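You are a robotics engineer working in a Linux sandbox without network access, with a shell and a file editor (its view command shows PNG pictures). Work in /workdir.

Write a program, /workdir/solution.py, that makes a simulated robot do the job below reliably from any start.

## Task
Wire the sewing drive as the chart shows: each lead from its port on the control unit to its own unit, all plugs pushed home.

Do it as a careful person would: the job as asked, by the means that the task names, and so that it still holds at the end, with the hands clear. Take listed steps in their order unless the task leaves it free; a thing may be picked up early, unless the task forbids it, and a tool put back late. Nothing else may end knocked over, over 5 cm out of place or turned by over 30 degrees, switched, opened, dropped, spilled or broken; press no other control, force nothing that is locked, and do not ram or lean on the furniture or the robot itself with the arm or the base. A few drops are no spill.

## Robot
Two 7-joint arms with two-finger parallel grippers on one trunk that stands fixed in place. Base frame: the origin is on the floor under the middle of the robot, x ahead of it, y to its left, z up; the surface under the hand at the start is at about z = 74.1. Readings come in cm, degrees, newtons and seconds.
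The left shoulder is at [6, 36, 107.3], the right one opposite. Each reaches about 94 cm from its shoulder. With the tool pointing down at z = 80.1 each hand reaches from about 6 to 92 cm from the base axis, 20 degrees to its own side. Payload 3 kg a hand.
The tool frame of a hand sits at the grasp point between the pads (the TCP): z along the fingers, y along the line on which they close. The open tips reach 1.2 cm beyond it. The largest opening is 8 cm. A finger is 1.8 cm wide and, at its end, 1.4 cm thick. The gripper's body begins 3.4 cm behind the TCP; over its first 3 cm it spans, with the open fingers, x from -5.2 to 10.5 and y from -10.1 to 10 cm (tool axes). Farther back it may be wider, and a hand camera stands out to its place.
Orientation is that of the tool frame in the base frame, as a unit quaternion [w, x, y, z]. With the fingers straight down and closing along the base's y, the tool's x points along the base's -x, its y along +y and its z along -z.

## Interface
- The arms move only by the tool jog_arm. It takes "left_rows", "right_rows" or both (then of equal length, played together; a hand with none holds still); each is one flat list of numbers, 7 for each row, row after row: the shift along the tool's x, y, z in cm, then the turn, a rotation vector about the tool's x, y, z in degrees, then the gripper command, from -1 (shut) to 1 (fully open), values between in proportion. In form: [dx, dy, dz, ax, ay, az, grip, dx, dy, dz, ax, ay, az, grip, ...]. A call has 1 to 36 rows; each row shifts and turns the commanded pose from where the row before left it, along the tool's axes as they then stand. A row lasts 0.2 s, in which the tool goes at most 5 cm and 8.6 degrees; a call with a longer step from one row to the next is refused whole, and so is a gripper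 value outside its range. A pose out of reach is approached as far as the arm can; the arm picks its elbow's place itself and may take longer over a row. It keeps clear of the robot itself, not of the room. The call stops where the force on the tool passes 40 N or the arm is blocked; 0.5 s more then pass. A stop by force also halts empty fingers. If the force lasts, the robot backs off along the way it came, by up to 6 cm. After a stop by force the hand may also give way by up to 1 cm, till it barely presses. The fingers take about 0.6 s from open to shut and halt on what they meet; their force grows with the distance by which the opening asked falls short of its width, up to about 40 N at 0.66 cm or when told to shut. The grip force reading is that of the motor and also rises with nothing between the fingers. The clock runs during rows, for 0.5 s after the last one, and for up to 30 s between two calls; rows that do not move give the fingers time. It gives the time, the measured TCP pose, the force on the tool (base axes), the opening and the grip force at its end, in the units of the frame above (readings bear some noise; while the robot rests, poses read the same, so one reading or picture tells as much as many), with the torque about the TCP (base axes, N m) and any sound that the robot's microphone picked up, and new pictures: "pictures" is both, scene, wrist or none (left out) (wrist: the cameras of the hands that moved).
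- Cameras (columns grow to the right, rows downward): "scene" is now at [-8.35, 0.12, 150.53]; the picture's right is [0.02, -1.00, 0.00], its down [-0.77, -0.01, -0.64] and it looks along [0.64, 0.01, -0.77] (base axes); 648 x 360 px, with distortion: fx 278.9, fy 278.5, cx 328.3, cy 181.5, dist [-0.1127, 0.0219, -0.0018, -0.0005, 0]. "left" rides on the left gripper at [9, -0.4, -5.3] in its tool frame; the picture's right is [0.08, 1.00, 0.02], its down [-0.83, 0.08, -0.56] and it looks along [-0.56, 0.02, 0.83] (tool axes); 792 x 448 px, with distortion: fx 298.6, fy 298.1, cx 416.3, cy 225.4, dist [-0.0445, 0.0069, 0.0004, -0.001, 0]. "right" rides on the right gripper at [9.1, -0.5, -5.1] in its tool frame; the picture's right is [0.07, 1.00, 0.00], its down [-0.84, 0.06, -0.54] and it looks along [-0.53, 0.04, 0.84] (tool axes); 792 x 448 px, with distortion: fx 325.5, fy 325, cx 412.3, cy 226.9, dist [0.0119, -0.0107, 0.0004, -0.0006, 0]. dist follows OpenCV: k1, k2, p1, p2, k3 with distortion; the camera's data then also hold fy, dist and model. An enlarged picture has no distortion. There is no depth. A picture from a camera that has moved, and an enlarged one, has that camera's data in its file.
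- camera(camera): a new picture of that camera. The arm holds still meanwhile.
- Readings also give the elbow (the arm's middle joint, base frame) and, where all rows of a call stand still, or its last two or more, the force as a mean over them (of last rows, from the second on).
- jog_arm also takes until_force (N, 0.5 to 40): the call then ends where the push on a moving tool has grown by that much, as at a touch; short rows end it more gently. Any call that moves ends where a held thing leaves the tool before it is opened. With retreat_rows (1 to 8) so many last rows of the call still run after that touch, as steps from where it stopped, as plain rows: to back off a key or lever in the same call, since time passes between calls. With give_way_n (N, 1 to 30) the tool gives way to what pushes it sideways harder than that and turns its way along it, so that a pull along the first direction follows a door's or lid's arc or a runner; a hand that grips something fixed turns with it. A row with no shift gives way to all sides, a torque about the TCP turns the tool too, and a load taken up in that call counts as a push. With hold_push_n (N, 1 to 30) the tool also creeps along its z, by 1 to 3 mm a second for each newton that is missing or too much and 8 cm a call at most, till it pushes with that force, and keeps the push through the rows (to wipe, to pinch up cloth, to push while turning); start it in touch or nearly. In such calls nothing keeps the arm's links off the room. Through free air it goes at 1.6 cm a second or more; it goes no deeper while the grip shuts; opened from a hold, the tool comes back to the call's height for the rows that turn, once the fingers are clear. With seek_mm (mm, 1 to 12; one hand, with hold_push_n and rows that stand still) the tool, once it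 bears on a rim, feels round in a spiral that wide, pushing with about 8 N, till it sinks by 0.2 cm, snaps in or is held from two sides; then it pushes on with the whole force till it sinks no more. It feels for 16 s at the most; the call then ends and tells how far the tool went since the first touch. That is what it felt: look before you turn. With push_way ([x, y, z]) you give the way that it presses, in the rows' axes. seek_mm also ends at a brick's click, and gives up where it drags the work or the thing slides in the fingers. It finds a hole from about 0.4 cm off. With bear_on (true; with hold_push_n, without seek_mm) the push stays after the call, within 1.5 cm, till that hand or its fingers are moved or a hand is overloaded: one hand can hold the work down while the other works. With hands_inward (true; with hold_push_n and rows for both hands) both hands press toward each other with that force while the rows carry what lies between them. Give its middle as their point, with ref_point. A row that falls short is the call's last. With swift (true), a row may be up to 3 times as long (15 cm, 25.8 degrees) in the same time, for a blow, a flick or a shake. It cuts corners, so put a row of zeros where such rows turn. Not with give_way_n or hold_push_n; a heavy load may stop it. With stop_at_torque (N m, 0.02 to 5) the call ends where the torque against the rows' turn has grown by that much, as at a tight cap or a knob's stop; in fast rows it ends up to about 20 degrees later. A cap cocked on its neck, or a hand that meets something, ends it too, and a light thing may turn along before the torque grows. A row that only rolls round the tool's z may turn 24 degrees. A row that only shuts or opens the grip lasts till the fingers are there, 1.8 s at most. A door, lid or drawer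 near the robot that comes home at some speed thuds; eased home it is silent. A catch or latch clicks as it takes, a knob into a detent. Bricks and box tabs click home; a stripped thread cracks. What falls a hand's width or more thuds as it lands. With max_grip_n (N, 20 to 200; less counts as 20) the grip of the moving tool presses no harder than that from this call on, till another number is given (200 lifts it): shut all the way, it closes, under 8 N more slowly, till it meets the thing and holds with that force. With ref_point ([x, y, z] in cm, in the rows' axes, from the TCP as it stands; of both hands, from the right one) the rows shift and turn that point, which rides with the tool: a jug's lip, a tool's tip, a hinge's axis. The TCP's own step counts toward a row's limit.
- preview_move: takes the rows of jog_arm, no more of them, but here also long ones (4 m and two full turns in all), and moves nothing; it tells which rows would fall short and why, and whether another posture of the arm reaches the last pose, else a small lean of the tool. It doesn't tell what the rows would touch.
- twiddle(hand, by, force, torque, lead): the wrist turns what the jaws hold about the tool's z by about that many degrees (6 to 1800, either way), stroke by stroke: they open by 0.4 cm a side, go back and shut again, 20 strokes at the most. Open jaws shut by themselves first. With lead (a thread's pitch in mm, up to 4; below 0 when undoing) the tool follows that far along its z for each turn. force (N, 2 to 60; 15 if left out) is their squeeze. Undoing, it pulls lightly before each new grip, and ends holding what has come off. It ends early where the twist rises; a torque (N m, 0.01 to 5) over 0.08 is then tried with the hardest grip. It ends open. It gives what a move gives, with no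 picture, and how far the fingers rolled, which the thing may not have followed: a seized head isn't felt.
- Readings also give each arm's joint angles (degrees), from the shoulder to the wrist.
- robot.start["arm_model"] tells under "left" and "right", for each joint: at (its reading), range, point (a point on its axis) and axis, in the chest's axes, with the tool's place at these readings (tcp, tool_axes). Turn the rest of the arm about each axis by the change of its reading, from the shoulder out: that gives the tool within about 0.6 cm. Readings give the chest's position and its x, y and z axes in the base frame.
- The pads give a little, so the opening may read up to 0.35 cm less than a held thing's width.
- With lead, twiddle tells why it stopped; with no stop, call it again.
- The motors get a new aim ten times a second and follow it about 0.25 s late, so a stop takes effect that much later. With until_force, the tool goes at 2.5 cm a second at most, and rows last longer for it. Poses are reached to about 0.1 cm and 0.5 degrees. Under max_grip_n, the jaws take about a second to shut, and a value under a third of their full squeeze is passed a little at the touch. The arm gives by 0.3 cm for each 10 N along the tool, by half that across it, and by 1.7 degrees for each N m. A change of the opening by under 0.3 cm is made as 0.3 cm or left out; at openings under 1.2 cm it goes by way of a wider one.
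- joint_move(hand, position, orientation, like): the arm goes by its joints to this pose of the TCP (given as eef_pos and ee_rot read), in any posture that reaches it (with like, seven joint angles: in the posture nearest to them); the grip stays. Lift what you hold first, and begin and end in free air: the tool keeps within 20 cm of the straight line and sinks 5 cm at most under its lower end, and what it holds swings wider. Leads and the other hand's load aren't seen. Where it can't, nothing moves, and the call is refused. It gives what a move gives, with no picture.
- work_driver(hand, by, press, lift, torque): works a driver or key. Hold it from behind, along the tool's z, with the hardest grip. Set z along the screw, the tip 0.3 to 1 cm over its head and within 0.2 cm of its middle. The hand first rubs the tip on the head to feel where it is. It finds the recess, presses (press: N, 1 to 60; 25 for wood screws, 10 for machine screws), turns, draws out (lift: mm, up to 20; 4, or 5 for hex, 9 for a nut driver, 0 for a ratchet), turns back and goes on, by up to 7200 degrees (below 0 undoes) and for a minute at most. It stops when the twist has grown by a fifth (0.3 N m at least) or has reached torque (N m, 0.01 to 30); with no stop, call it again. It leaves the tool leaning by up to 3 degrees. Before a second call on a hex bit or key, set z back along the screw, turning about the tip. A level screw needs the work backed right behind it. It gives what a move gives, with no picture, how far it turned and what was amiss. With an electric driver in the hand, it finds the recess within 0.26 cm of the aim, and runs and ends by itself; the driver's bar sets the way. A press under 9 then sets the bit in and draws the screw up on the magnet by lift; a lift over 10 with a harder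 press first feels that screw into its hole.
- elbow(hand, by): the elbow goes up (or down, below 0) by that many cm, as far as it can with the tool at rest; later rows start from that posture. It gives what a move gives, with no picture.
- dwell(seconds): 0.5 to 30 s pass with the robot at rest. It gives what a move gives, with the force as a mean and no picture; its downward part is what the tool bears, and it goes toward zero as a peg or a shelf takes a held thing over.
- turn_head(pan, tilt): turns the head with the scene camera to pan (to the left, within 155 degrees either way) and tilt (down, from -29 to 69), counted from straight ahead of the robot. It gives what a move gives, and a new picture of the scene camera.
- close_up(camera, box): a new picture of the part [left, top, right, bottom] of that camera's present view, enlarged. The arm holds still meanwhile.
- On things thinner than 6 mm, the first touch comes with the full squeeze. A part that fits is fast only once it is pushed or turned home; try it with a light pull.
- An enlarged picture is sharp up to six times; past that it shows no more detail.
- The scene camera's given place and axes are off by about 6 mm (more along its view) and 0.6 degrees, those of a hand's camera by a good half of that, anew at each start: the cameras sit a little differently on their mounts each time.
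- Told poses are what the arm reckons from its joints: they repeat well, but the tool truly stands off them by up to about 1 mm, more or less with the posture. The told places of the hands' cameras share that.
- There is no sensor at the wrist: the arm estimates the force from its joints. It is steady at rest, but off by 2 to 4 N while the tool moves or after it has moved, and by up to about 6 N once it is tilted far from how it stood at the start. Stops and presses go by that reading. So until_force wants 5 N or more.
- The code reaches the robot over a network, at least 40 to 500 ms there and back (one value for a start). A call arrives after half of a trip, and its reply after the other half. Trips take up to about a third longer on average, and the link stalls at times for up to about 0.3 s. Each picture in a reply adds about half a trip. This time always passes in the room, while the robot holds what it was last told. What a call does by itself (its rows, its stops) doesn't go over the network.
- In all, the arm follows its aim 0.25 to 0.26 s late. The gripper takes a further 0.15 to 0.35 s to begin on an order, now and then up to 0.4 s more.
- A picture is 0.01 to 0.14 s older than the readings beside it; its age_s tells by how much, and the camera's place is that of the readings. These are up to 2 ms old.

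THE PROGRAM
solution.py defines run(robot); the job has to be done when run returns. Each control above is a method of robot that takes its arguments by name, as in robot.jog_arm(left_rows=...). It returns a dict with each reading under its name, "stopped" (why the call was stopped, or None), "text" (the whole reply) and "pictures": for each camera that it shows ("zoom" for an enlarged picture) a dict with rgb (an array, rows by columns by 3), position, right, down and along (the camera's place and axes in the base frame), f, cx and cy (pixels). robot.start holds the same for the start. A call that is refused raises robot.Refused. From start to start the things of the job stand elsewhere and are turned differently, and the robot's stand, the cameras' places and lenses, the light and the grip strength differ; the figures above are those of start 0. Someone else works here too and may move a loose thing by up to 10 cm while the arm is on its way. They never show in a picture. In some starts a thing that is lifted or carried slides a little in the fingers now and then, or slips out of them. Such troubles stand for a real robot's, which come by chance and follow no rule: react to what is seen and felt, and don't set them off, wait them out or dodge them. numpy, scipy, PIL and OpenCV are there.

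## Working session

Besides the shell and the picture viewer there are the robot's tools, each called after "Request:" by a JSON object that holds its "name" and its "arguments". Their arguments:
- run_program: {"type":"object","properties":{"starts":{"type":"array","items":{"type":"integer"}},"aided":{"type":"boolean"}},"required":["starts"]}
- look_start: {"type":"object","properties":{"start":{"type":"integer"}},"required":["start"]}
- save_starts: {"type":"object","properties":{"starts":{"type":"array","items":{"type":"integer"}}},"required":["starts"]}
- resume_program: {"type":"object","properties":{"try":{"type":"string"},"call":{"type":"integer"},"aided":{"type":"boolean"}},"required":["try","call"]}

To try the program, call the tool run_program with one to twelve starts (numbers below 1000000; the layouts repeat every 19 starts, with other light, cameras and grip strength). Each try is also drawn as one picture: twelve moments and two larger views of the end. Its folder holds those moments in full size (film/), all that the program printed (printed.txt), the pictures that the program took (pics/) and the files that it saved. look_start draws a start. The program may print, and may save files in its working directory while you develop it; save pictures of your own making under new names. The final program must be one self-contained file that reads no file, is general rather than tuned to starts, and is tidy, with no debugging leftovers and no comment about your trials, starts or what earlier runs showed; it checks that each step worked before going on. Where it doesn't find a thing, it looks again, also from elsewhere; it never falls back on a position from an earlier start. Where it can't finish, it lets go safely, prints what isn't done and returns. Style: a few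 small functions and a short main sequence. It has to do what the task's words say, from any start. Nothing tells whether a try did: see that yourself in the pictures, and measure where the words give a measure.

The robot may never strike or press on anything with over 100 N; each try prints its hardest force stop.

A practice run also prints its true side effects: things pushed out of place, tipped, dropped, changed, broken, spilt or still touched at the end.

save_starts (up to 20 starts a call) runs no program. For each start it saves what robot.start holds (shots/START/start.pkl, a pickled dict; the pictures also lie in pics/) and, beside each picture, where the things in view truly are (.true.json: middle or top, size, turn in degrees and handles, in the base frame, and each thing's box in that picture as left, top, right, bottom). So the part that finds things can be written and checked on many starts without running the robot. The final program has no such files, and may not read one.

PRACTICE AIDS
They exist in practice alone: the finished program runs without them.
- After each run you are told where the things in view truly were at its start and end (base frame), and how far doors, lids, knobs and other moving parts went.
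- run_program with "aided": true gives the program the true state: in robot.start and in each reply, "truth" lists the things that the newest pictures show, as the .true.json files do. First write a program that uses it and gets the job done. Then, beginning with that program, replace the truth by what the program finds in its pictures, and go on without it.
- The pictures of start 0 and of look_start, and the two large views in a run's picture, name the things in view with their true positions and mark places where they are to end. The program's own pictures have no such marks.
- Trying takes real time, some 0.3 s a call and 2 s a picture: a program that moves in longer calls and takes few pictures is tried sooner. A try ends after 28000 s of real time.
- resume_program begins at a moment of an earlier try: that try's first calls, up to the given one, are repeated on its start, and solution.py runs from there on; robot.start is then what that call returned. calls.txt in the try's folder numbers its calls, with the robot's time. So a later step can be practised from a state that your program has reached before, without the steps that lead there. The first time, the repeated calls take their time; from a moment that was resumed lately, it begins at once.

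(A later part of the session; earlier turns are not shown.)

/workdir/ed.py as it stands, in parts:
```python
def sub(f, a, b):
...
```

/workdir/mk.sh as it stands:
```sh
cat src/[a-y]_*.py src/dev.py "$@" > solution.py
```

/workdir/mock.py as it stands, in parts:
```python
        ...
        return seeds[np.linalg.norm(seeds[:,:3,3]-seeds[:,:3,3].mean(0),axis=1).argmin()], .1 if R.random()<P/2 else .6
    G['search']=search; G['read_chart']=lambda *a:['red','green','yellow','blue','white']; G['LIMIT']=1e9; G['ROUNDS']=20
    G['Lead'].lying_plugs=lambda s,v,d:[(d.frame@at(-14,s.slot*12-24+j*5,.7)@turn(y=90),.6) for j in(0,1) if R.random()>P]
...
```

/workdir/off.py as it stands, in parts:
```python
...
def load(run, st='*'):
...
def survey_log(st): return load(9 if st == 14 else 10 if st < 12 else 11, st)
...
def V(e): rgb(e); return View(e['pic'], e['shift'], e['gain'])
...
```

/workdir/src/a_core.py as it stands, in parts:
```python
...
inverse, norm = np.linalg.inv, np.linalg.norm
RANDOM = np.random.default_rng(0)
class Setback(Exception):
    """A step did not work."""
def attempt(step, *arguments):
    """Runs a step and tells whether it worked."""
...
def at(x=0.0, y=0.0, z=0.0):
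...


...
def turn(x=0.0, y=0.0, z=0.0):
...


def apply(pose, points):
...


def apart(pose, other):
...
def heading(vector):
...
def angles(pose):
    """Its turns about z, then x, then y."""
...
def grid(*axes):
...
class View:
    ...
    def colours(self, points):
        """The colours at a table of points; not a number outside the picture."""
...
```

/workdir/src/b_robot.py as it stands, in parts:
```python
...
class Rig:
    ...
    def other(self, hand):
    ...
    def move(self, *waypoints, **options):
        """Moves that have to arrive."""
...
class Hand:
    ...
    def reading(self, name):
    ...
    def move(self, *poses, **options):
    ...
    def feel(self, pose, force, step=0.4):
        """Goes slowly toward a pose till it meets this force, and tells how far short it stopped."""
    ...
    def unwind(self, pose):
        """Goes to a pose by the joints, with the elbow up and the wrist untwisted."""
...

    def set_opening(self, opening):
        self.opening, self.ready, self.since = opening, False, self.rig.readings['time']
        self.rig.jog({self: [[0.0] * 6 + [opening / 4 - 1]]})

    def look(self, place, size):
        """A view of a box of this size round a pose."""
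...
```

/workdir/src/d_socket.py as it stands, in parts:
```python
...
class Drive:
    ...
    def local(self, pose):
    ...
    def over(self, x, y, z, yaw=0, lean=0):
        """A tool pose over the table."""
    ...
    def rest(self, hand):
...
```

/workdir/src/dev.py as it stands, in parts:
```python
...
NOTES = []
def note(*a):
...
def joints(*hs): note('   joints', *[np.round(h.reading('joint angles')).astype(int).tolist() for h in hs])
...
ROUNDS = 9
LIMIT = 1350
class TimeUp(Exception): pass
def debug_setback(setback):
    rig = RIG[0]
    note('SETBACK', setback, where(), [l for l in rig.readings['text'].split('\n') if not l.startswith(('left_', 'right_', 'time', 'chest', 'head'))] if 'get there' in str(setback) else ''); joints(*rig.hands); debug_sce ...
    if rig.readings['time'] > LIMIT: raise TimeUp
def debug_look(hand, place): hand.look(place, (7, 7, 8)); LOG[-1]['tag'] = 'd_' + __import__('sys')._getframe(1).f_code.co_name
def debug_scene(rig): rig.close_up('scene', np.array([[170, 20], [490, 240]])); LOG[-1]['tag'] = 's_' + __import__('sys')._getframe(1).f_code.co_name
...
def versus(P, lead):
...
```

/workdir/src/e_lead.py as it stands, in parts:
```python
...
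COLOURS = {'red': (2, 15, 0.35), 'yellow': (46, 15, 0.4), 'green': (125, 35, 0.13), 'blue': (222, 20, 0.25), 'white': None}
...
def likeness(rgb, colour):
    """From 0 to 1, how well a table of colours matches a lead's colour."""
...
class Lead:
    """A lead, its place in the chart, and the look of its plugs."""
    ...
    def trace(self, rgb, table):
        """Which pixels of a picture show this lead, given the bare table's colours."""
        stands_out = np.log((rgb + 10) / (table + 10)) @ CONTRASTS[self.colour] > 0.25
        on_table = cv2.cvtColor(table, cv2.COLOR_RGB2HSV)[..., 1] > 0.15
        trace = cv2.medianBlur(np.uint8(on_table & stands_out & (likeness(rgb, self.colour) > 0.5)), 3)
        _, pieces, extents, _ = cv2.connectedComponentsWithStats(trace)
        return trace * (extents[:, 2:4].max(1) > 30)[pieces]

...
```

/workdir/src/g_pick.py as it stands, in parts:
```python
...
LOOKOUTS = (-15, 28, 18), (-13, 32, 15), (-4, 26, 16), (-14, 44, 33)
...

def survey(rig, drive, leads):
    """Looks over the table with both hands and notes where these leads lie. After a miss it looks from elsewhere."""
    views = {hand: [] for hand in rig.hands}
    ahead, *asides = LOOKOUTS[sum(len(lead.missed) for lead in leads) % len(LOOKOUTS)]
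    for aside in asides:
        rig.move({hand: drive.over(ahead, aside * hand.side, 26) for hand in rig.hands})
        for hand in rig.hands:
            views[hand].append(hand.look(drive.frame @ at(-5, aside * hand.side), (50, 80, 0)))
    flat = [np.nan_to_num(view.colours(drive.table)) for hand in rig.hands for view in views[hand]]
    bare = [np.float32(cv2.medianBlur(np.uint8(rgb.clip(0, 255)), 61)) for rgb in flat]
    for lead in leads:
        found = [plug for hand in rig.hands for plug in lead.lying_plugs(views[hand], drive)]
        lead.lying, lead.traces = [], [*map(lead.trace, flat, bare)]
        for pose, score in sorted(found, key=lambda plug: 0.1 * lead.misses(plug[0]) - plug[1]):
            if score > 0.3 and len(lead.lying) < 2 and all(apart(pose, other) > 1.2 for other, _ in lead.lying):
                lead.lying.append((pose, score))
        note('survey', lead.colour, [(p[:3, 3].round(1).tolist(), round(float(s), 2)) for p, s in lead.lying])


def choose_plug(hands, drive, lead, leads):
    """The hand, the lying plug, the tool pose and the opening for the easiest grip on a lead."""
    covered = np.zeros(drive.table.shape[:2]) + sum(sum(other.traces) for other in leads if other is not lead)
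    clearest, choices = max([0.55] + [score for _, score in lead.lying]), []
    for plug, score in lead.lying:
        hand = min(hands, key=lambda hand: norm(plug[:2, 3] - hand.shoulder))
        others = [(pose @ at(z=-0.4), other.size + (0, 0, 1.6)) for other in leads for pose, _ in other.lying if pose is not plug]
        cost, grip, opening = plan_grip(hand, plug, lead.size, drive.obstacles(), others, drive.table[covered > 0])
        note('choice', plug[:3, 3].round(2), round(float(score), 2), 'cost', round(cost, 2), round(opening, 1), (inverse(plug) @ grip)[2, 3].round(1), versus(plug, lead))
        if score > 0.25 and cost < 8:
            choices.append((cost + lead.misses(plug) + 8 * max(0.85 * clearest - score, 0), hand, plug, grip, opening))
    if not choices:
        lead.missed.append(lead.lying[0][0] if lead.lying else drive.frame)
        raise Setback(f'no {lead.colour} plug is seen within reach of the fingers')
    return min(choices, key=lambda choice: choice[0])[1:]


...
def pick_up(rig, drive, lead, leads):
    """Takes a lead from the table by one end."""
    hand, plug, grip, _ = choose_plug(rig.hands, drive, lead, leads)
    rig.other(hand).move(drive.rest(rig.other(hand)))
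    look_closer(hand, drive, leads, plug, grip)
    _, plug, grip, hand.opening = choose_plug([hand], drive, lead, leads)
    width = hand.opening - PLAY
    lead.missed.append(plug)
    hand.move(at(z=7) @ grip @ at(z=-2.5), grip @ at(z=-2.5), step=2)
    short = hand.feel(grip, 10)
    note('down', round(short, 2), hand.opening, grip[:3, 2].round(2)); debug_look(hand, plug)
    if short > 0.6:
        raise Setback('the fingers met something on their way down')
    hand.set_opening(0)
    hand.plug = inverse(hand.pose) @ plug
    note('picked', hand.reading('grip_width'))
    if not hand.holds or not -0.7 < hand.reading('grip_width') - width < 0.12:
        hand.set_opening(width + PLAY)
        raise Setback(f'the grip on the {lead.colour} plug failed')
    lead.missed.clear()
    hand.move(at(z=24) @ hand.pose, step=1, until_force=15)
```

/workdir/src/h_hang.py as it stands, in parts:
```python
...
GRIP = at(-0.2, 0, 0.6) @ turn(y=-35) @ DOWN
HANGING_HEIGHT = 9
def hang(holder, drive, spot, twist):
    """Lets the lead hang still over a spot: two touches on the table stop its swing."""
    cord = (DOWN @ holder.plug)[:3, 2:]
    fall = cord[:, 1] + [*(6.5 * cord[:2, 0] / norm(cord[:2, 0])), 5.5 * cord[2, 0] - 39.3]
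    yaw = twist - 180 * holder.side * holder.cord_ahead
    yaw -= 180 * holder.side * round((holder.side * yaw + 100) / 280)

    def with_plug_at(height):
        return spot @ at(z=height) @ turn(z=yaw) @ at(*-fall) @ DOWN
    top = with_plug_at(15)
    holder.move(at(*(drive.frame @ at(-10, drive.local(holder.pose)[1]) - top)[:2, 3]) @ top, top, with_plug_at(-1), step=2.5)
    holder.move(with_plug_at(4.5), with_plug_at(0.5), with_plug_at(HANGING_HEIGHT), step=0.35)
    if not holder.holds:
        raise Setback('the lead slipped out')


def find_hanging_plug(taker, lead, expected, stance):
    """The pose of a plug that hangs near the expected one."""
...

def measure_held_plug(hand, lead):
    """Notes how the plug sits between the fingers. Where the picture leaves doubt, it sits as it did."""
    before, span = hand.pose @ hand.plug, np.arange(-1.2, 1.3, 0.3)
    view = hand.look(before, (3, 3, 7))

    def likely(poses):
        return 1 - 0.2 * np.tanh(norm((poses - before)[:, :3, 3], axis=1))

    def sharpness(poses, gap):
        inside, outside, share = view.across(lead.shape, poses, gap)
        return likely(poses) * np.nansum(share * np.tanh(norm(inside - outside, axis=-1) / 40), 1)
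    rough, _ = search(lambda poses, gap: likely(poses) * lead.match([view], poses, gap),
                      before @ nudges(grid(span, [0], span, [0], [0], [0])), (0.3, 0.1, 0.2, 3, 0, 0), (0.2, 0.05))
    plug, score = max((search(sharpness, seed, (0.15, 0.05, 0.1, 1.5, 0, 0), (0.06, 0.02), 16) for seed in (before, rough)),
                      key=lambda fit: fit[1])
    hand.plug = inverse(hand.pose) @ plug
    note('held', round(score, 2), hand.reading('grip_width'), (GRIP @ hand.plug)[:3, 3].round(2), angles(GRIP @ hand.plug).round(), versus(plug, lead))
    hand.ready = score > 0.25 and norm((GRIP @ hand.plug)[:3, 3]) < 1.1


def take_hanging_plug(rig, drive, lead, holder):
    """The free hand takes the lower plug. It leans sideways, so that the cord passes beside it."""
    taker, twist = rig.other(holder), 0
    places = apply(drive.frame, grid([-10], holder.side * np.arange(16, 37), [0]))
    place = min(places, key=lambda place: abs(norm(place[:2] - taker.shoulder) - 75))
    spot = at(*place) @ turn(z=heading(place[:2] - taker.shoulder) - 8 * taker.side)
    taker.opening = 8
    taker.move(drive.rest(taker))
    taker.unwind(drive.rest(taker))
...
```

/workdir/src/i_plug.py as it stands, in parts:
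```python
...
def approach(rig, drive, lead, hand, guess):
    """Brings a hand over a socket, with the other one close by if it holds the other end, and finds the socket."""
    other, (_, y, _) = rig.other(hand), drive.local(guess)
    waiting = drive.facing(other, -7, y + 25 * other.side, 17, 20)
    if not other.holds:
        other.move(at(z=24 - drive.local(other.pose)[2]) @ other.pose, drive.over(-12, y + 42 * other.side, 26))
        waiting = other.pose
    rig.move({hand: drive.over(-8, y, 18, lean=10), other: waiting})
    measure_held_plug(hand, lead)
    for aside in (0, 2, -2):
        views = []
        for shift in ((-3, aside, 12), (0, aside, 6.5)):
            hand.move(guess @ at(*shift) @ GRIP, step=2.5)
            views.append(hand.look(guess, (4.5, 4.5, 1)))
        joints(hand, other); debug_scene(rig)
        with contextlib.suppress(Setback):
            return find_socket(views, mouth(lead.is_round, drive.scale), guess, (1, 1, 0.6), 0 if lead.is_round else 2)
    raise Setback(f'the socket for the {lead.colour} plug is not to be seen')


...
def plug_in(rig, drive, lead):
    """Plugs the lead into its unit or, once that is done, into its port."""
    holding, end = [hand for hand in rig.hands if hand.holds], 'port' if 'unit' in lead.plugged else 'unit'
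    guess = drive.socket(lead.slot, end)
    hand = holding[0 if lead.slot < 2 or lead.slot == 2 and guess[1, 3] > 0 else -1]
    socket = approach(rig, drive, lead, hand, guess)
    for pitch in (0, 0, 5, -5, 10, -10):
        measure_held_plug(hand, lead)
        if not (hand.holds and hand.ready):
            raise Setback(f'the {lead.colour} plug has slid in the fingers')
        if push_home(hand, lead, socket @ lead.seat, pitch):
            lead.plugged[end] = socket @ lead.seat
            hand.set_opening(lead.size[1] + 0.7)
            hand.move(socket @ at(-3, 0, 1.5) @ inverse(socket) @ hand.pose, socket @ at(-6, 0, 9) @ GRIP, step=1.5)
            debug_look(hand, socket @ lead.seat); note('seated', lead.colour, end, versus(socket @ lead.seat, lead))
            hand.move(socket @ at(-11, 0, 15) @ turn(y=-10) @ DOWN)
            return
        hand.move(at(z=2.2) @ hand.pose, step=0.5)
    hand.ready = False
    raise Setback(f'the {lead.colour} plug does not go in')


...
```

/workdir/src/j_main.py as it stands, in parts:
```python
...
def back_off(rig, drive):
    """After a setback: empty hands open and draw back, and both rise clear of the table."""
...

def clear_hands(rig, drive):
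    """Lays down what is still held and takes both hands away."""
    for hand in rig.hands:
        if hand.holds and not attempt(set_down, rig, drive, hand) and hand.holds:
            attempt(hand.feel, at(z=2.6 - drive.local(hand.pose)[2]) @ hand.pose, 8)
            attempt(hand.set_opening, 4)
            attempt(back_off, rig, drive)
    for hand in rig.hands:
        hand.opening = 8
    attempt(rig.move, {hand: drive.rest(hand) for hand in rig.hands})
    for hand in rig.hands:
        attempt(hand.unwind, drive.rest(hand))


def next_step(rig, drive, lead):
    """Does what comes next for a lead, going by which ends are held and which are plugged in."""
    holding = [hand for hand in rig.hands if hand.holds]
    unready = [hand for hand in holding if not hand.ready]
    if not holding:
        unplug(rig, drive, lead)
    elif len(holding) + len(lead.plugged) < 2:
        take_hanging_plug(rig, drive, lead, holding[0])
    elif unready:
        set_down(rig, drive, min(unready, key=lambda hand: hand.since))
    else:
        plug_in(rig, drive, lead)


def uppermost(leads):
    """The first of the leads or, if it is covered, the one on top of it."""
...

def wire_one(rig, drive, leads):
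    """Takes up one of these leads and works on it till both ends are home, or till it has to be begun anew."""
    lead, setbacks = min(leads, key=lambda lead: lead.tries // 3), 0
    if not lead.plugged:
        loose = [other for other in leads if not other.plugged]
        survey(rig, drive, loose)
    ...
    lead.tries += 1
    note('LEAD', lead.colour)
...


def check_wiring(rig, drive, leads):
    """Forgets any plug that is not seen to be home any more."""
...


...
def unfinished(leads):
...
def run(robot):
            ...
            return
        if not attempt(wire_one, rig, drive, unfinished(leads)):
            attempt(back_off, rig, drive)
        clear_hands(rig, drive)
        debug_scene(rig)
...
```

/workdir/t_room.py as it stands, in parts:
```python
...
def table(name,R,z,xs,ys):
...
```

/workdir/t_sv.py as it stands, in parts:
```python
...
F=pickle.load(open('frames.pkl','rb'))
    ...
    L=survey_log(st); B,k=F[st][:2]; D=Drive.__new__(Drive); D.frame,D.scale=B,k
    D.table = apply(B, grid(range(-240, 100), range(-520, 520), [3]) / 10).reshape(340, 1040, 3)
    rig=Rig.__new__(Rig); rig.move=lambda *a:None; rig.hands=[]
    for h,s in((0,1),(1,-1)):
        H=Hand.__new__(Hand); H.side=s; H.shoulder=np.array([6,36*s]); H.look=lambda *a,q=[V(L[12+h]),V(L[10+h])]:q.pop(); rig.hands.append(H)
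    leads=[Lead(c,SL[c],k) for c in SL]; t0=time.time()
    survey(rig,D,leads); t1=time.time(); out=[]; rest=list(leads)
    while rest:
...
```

View /workdir/v/a.png

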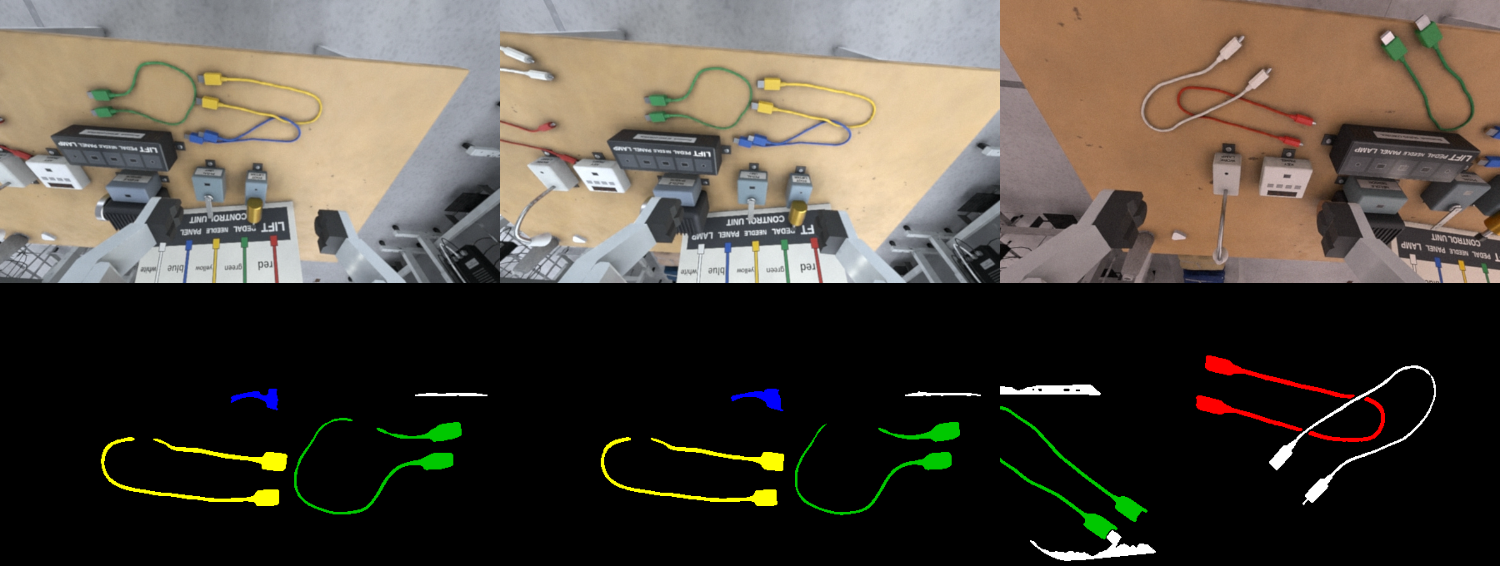

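```bash
cd /workdir && python3 - <<'E'
from ed import sub
f='src/e_lead.py'
sub(f, "(likeness(rgb, self.colour) > 0.5)), 3)", "(likeness(unblurred, self.colour) > 0.5)), 3)")
sub(f, '''        stands_out = ''', '''        unblurred = (table + (1.7 if COLOURS[self.colour] else 1.15) * (rgb - table)).clip(0)
        stands_out = ''')
f='src/b_robot.py'
sub(f, '''    def set_opening(self, opening):''', '''    def travel(self, *poses, **options):
        """Moves through free air; where its joints are wound up, it goes on in another posture."""
        try:
            self.move(*poses, **options)
        except Setback:
            if self.rig.readings['stopped']:
                raise
            self.unwind(poses[-1])

    def set_opening(self, opening):''')
f='src/g_pick.py'
sub(f, '''def survey(rig, drive, leads):
    """Looks over the table with both hands and notes where these leads lie. After a miss it looks from elsewhere."""''', '''def survey(rig, drive, leads, misses):
    """Looks over the table with both hands and notes where these leads lie. After a miss it looks from elsewhere."""''')
sub(f, "LOOKOUTS[sum(len(lead.missed) for lead in leads) % len(LOOKOUTS)]", "LOOKOUTS[misses % len(LOOKOUTS)]")
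sub(f, '''    covered = np.zeros(drive.table.shape[:2]) + sum(sum(other.traces) for other in leads if other is not lead)
''', '')
sub(f, "drive.table[covered > 0]", "drive.cords")
sub(f, '''    hand, plug, grip, _ = choose_plug(''', '''    covered = np.zeros(drive.table.shape[:2]) + sum(sum(other.traces) for other in leads if other is not lead)
    drive.cords = drive.table[covered > 1]
    hand, plug, grip, _ = choose_plug(''')
sub('src/d_socket.py', ".reshape(340, 1040, 3)\n", ".reshape(340, 1040, 3)\n        self.cords = np.zeros((0, 3))\n")
f='src/h_hang.py'
sub(f, '''    holder.move(at(*(drive.frame @ at(-10, drive.local(holder.pose)[1]) - top)[:2, 3]) @ top, top, with_plug_at(-1), step=2.5)
''', '''    holder.travel(at(*(drive.frame @ at(-10, drive.local(holder.pose)[1]) - top)[:2, 3]) @ top, top, step=2.5)
    holder.move(with_plug_at(-1), step=2.5)
''')
sub(f, '''def measure_held_plug(hand, lead):''', '''def hangs_still(taker, lead, plug):
    """Whether pictures taken one after the other show the plug at the same place."""
    shapes = [likeness(taker.look(plug, (3, 3, 4)).rgb, lead.colour) > 0.5 for _ in range(3)]
    changed = cv2.erode(np.uint8(np.any(shapes, 0) & ~np.all(shapes, 0)), np.ones((15, 15)))
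    note('swing', changed.sum(), np.all(shapes, 0).sum(), versus(plug, lead))
    return changed.sum() < 1500


def measure_held_plug(hand, lead, sure=0.37):''')
sub(f, '''    hand.plug = inverse(hand.pose) @ plug
''', '''    if score > sure or apart(plug, before) < 0.25:
        hand.plug = inverse(hand.pose) @ plug
''')
sub(f, "angles(GRIP @ hand.plug).round(), versus(plug, lead))", "angles(GRIP @ hand.plug).round(), versus(hand.pose @ hand.plug, lead))")
sub(f, "hand.ready = score > 0.25 and", "hand.ready = score > 0.15 and")
s=open(f).read()
s=s[:s.index('def take_hanging_plug')]+'''def hanging_spot(drive, taker):
    """A bare spot of the table at the right distance from the taker's shoulder, facing away from it."""
    places = apply(drive.frame, grid([-12, -10.5, -9], -taker.side * np.arange(16, 37), [0]))[:, :2]
    room = norm(places[:, None] - drive.cords[::7, :2], axis=-1).min(1, initial=4)
    place = places[np.argmin(np.abs(norm(places - taker.shoulder, axis=1) - 75) - room + RANDOM.random(len(places)))]
    return at(*place, drive.frame[2, 3]) @ turn(z=heading(place - taker.shoulder) - 8 * taker.side)


def present_plug(drive, lead, holder, taker):
    """Hangs the lead so that its lower plug is still and faces the taker. Gives the plug and the way to come at it."""
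    twist = 0
    for last_try in (False, False, True):
        spot = hanging_spot(drive, taker)
        hang(holder, drive, spot, twist)
        plug = find_hanging_plug(taker, lead, spot @ at(z=HANGING_HEIGHT), turn(x=19 * taker.side) @ GRIP)
        spin = 0 if lead.is_round else (angles(inverse(spot) @ plug)[0] + 90) % 180 - 90
        if hangs_still(taker, lead, plug) or last_try:
            if abs(spin) < 30:
                return plug, at(*(plug - spot)[:3, 3]) @ spot @ turn(z=np.clip(spin, -12, 12))
            twist -= spin
        taker.travel(at(z=12) @ taker.pose, drive.rest(taker))
    raise Setback('the hanging plug faces the wrong way')


def take_hanging_plug(rig, drive, lead, holder):
    """The free hand takes the lower plug. It leans sideways, so that the cord passes beside it."""
    taker = rig.other(holder)
    taker.opening = 8
    taker.travel(drive.rest(taker))
    taker.unwind(drive.rest(taker))
    plug, facing = present_plug(drive, lead, holder, taker)
    x, y, z = (inverse(facing) @ plug)[:3, 2]
    tilt = -taker.side * heading([z, y])
    roll = min(19 + 0.6 * max(tilt, 0), tilt + 32)
    grip = facing @ turn(x=roll * taker.side) @ turn(y=np.clip(heading([z, x]), -25, 8)) @ GRIP
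    taker.move(at(*-4 * facing[:3, 0]) @ grip, step=2)
    taker.move(grip, step=1)
    debug_look(taker, plug); note('before', versus(plug, lead)); joints(taker)
    taker.set_opening(0)
    if taker.reading('grip_width') < lead.size[1] - 0.3:
        taker.set_opening(8)
        raise Setback(f'the fingers missed the hanging {lead.colour} plug')
    x, _, z = (GRIP @ inverse(grip) @ plug)[:3, 2]
    taker.plug, y = inverse(GRIP) @ turn(y=heading([z, x]) + 1.5), drive.local(plug)[1]
    rig.move({holder: drive.facing(holder, -11, y + 2 * holder.side, 42), taker: drive.facing(taker, -13, y + 15 * taker.side, 15, 25)},
             {holder: drive.facing(holder, -13, drive.middle + 13 * holder.side, 20, 10),
              taker: drive.facing(taker, -13, drive.middle + 13 * taker.side, 13, 15)}, step=3)
    debug_scene(rig); joints(*rig.hands)
    measure_held_plug(taker, lead)


def set_down(rig, drive, lead, hand):
    """Lays the plug in this hand on the table: near the other end if that is fast, else with the lead drawn out."""
    other, (_, y, z) = rig.other(hand), drive.local(hand.pose)
    if other.holds:
        y = drive.middle + 13 * hand.side
        rig.move({hand: drive.facing(hand, -14, y, 16), other: drive.facing(other, -13, y + 26 * other.side, 14, 20)})
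    else:
        other.travel(drive.over(-12, drive.middle + 48 * other.side, 26))
        if z > 30:
            hand.travel(drive.facing(hand, -10, drive.middle - 6 * hand.side, 46))
        y = 0.6 * y if lead.plugged else drive.middle + 25 * hand.side
        hand.travel(drive.facing(hand, -12, y, 16), step=2)
    hand.move(drive.facing(hand, -14, y, 7), step=2)
    hand.feel(drive.facing(hand, -14, y, 2.6), 8)
    debug_scene(rig); joints(*rig.hands)
    hand.set_opening(5)
    hand.move(at(z=12) @ hand.pose, step=2)
'''
open(f,'w').write(s)
f='src/i_plug.py'
sub(f, "        other.move(at(z=24", "        other.travel(at(z=24")
sub(f, '''    for pitch in (0, 0, 5, -5, 10, -10):
        measure_held_plug(hand, lead)
''', '''    for pitch in (0, -3, 4, -8, 9, -13):
        measure_held_plug(hand, lead, 0.3 if pitch else 0.4)
''')
f='src/j_main.py'
sub(f, '''def clear_hands(rig, drive):
    """Lays down what is still held and takes both hands away."""
    for hand in rig.hands:
        if hand.holds and not attempt(set_down, rig, drive, hand) and hand.holds:
            attempt(hand.feel, at(z=2.6 - drive.local(hand.pose)[2]) @ hand.pose, 8)
            attempt(hand.set_opening, 4)
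            attempt(back_off, rig, drive)
    for hand in rig.hands:
        hand.opening = 8
    attempt(rig.move, {hand: drive.rest(hand) for hand in rig.hands})
''', '''def let_go(rig, drive, lead):
    """Lays down what is still held, if need be right where the hand is."""
    for hand in rig.hands:
        if hand.holds and not attempt(set_down, rig, drive, lead, hand) and hand.holds:
            attempt(hand.feel, at(z=2.6 - drive.local(hand.pose)[2]) @ hand.pose, 8)
            attempt(hand.set_opening, 4)
            attempt(back_off, rig, drive)


def clear_hands(rig, drive):
    for hand in rig.hands:
        hand.opening = 8
    attempt(rig.head_for, {hand: drive.rest(hand) for hand in rig.hands})
''')
sub(f, "set_down(rig, drive, min(", "set_down(rig, drive, lead, min(")
s=open(f).read()
a,b=s.index('def wire_one'),s.index('def check_wiring')
s=s[:a]+'''def work_on(rig, drive, lead, loose):
    """Takes a lead step by step till both ends are home, or till it has to be begun anew."""
    if not lead.plugged:
        pick_up(rig, drive, lead, loose)
    setbacks = 0
    for _ in range(16):
        if len(lead.plugged) == 2 or setbacks == 3 or not (lead.plugged or any(hand.holds for hand in rig.hands)):
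            return
        setbacks = 0 if attempt(next_step, rig, drive, lead) else setbacks + 1
        if setbacks:
            back_off(rig, drive)


def wire_one(rig, drive, leads):
    """Works on the next of these leads. One that has failed three times waits for the others."""
    lead, loose = min(leads, key=lambda lead: lead.tries // 3), [lead for lead in leads if not lead.plugged]
    if not lead.plugged:
        survey(rig, drive, loose, len(lead.missed))
        lead = uppermost([other for other in loose if other.tries // 3 == lead.tries // 3])
    lead.tries += 1
    note('LEAD', lead.colour)
    if not attempt(work_on, rig, drive, lead, loose):
        attempt(back_off, rig, drive)
    let_go(rig, drive, lead)


'''+s[b:]
s=s.replace('''        if not attempt(wire_one, rig, drive, unfinished(leads)):
            attempt(back_off, rig, drive)
''','''        attempt(wire_one, rig, drive, unfinished(leads))
''')
open(f,'w').write(s)
sub('src/dev.py', "    if rig.readings['time'] > LIMIT: raise TimeUp\n", "    if rig.readings['time'] > LIMIT or sum('SETBACK' in n for n in NOTES) > MOST or setback.__cause__ and 'joint' not in str(setback) and 'reach' not in str(setback) and MOST < 99: raise TimeUp\n")
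sub('src/dev.py', "LIMIT = 1350\n", "LIMIT, MOST = 1250, 6\n")
sub('mock.py', "G['LIMIT']=1e9;", "G['LIMIT']=G['MOST']=1e9;")
sub('t_sv.py', "survey(rig,D,leads)", "survey(rig,D,leads,0); D.cords=np.zeros((0,3))")
E
cat > t_x.py <<'E'
from off import *
SL={'yellow':2,'green':1,'blue':3,'red':0,'white':4}; F=pickle.load(open('frames.pkl','rb')); ims=[]
for run,st in [(25,s) for s in (0,3,4,9,11,13,14,17)]+[(0,s) for s in range(19)]:
    L=[e for e in load(run,st) if e['tag']=='survey'][:4] if run else survey_log(st)[10:14]; B,k=F[st][:2]
    T=apply(B, grid(range(-240, 100), range(-520, 520), [3]) / 10).reshape(340, 1040, 3)
    fl=[np.nan_to_num(V(e).colours(T)) for e in L]; bare=[np.float32(cv2.medianBlur(np.uint8(r.clip(0, 255)), 61)) for r in fl]
    M={c:[*map(Lead(c,SL[c],k).trace,fl,bare)] for c in SL}; G={c:[*map(gaps_in,M[c])] for c in SL}
    print(run,st,*[f'{a[0]}<{b[0]}:{n}' for a in M for b in M for n in [sum(int((g*m).sum()) for g,m in zip(G[a],M[b]))] if n],end=' | ')
E
./mk.sh; export OMP_NUM_THREADS=1; (python3 t_x.py & (python3 mock.py 0 1; python3 mock.py 0.15 3); wait) 2>&1 | grep -v "NaN\|nanmedian" | cut -c1-900
```

```text
0 703 0 [] 
0 12 0 ['Not done: the drive or its chart was not found, so no lead is plugged in.'] 
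1 992 11 [] 
2 1132 11 [] 
never called: ['ray', 'gaps_in', 'blobs', 'lying_plugs', 'upright_bars', 'read_chart', 'on_chart', 'unplug', 'save_log', 'save_log']
```

```bash
cd /workdir && ls && wc -l src/*.py && ./mk.sh && python3 mock.py 0 1 2>&1 | tail -5
```

```text
aid.py
base.py
bk.py
e1.py
e2.py
e3.py
e4.py
e5.py
ed.py
film.py
frames.pkl
held.pkl
ids.py
kin.py
lg.py
mk.sh
mkheld.py
mock.py
montage.py
off.py
pics
runs
sh2.py
shots
show.py
solution.py
src
src_ctx4
start0
t_box.py
t_cal.py
t_cast.py
t_chart.py
t_close.py
t_col.py
t_col2.py
t_dim.py
t_grab.py
t_hang.py
t_hang2.py
t_held.py
t_held2.py
t_layout.py
t_lie.py
t_mos.py
t_probe.py
t_push.py
t_room.py
t_sock.py
t_sv.py
t_swing.py
t_top.py
t_top2.py
t_up.py
t_view.py
t_wr.py
t_x.py
v
x1.py
  166 src/a_core.py
  144 src/b_robot.py
   34 src/c_bench.py
   69 src/d_socket.py
   79 src/dev.py
  113 src/e_lead.py
   30 src/f_chart.py
  115 src/g_pick.py
  142 src/h_hang.py
   91 src/i_plug.py
  120 src/j_main.py
 1103 total
/workdir/solution.py:309: RuntimeWarning: All-NaN slice encountered
  grey = np.nanmedian(view.colours(apply(seen, grid([0.87], [-5.2, 5.2], [-0.2, 0.2, 0.6]))[None])[0], 0)
0 703 0 [] 
```

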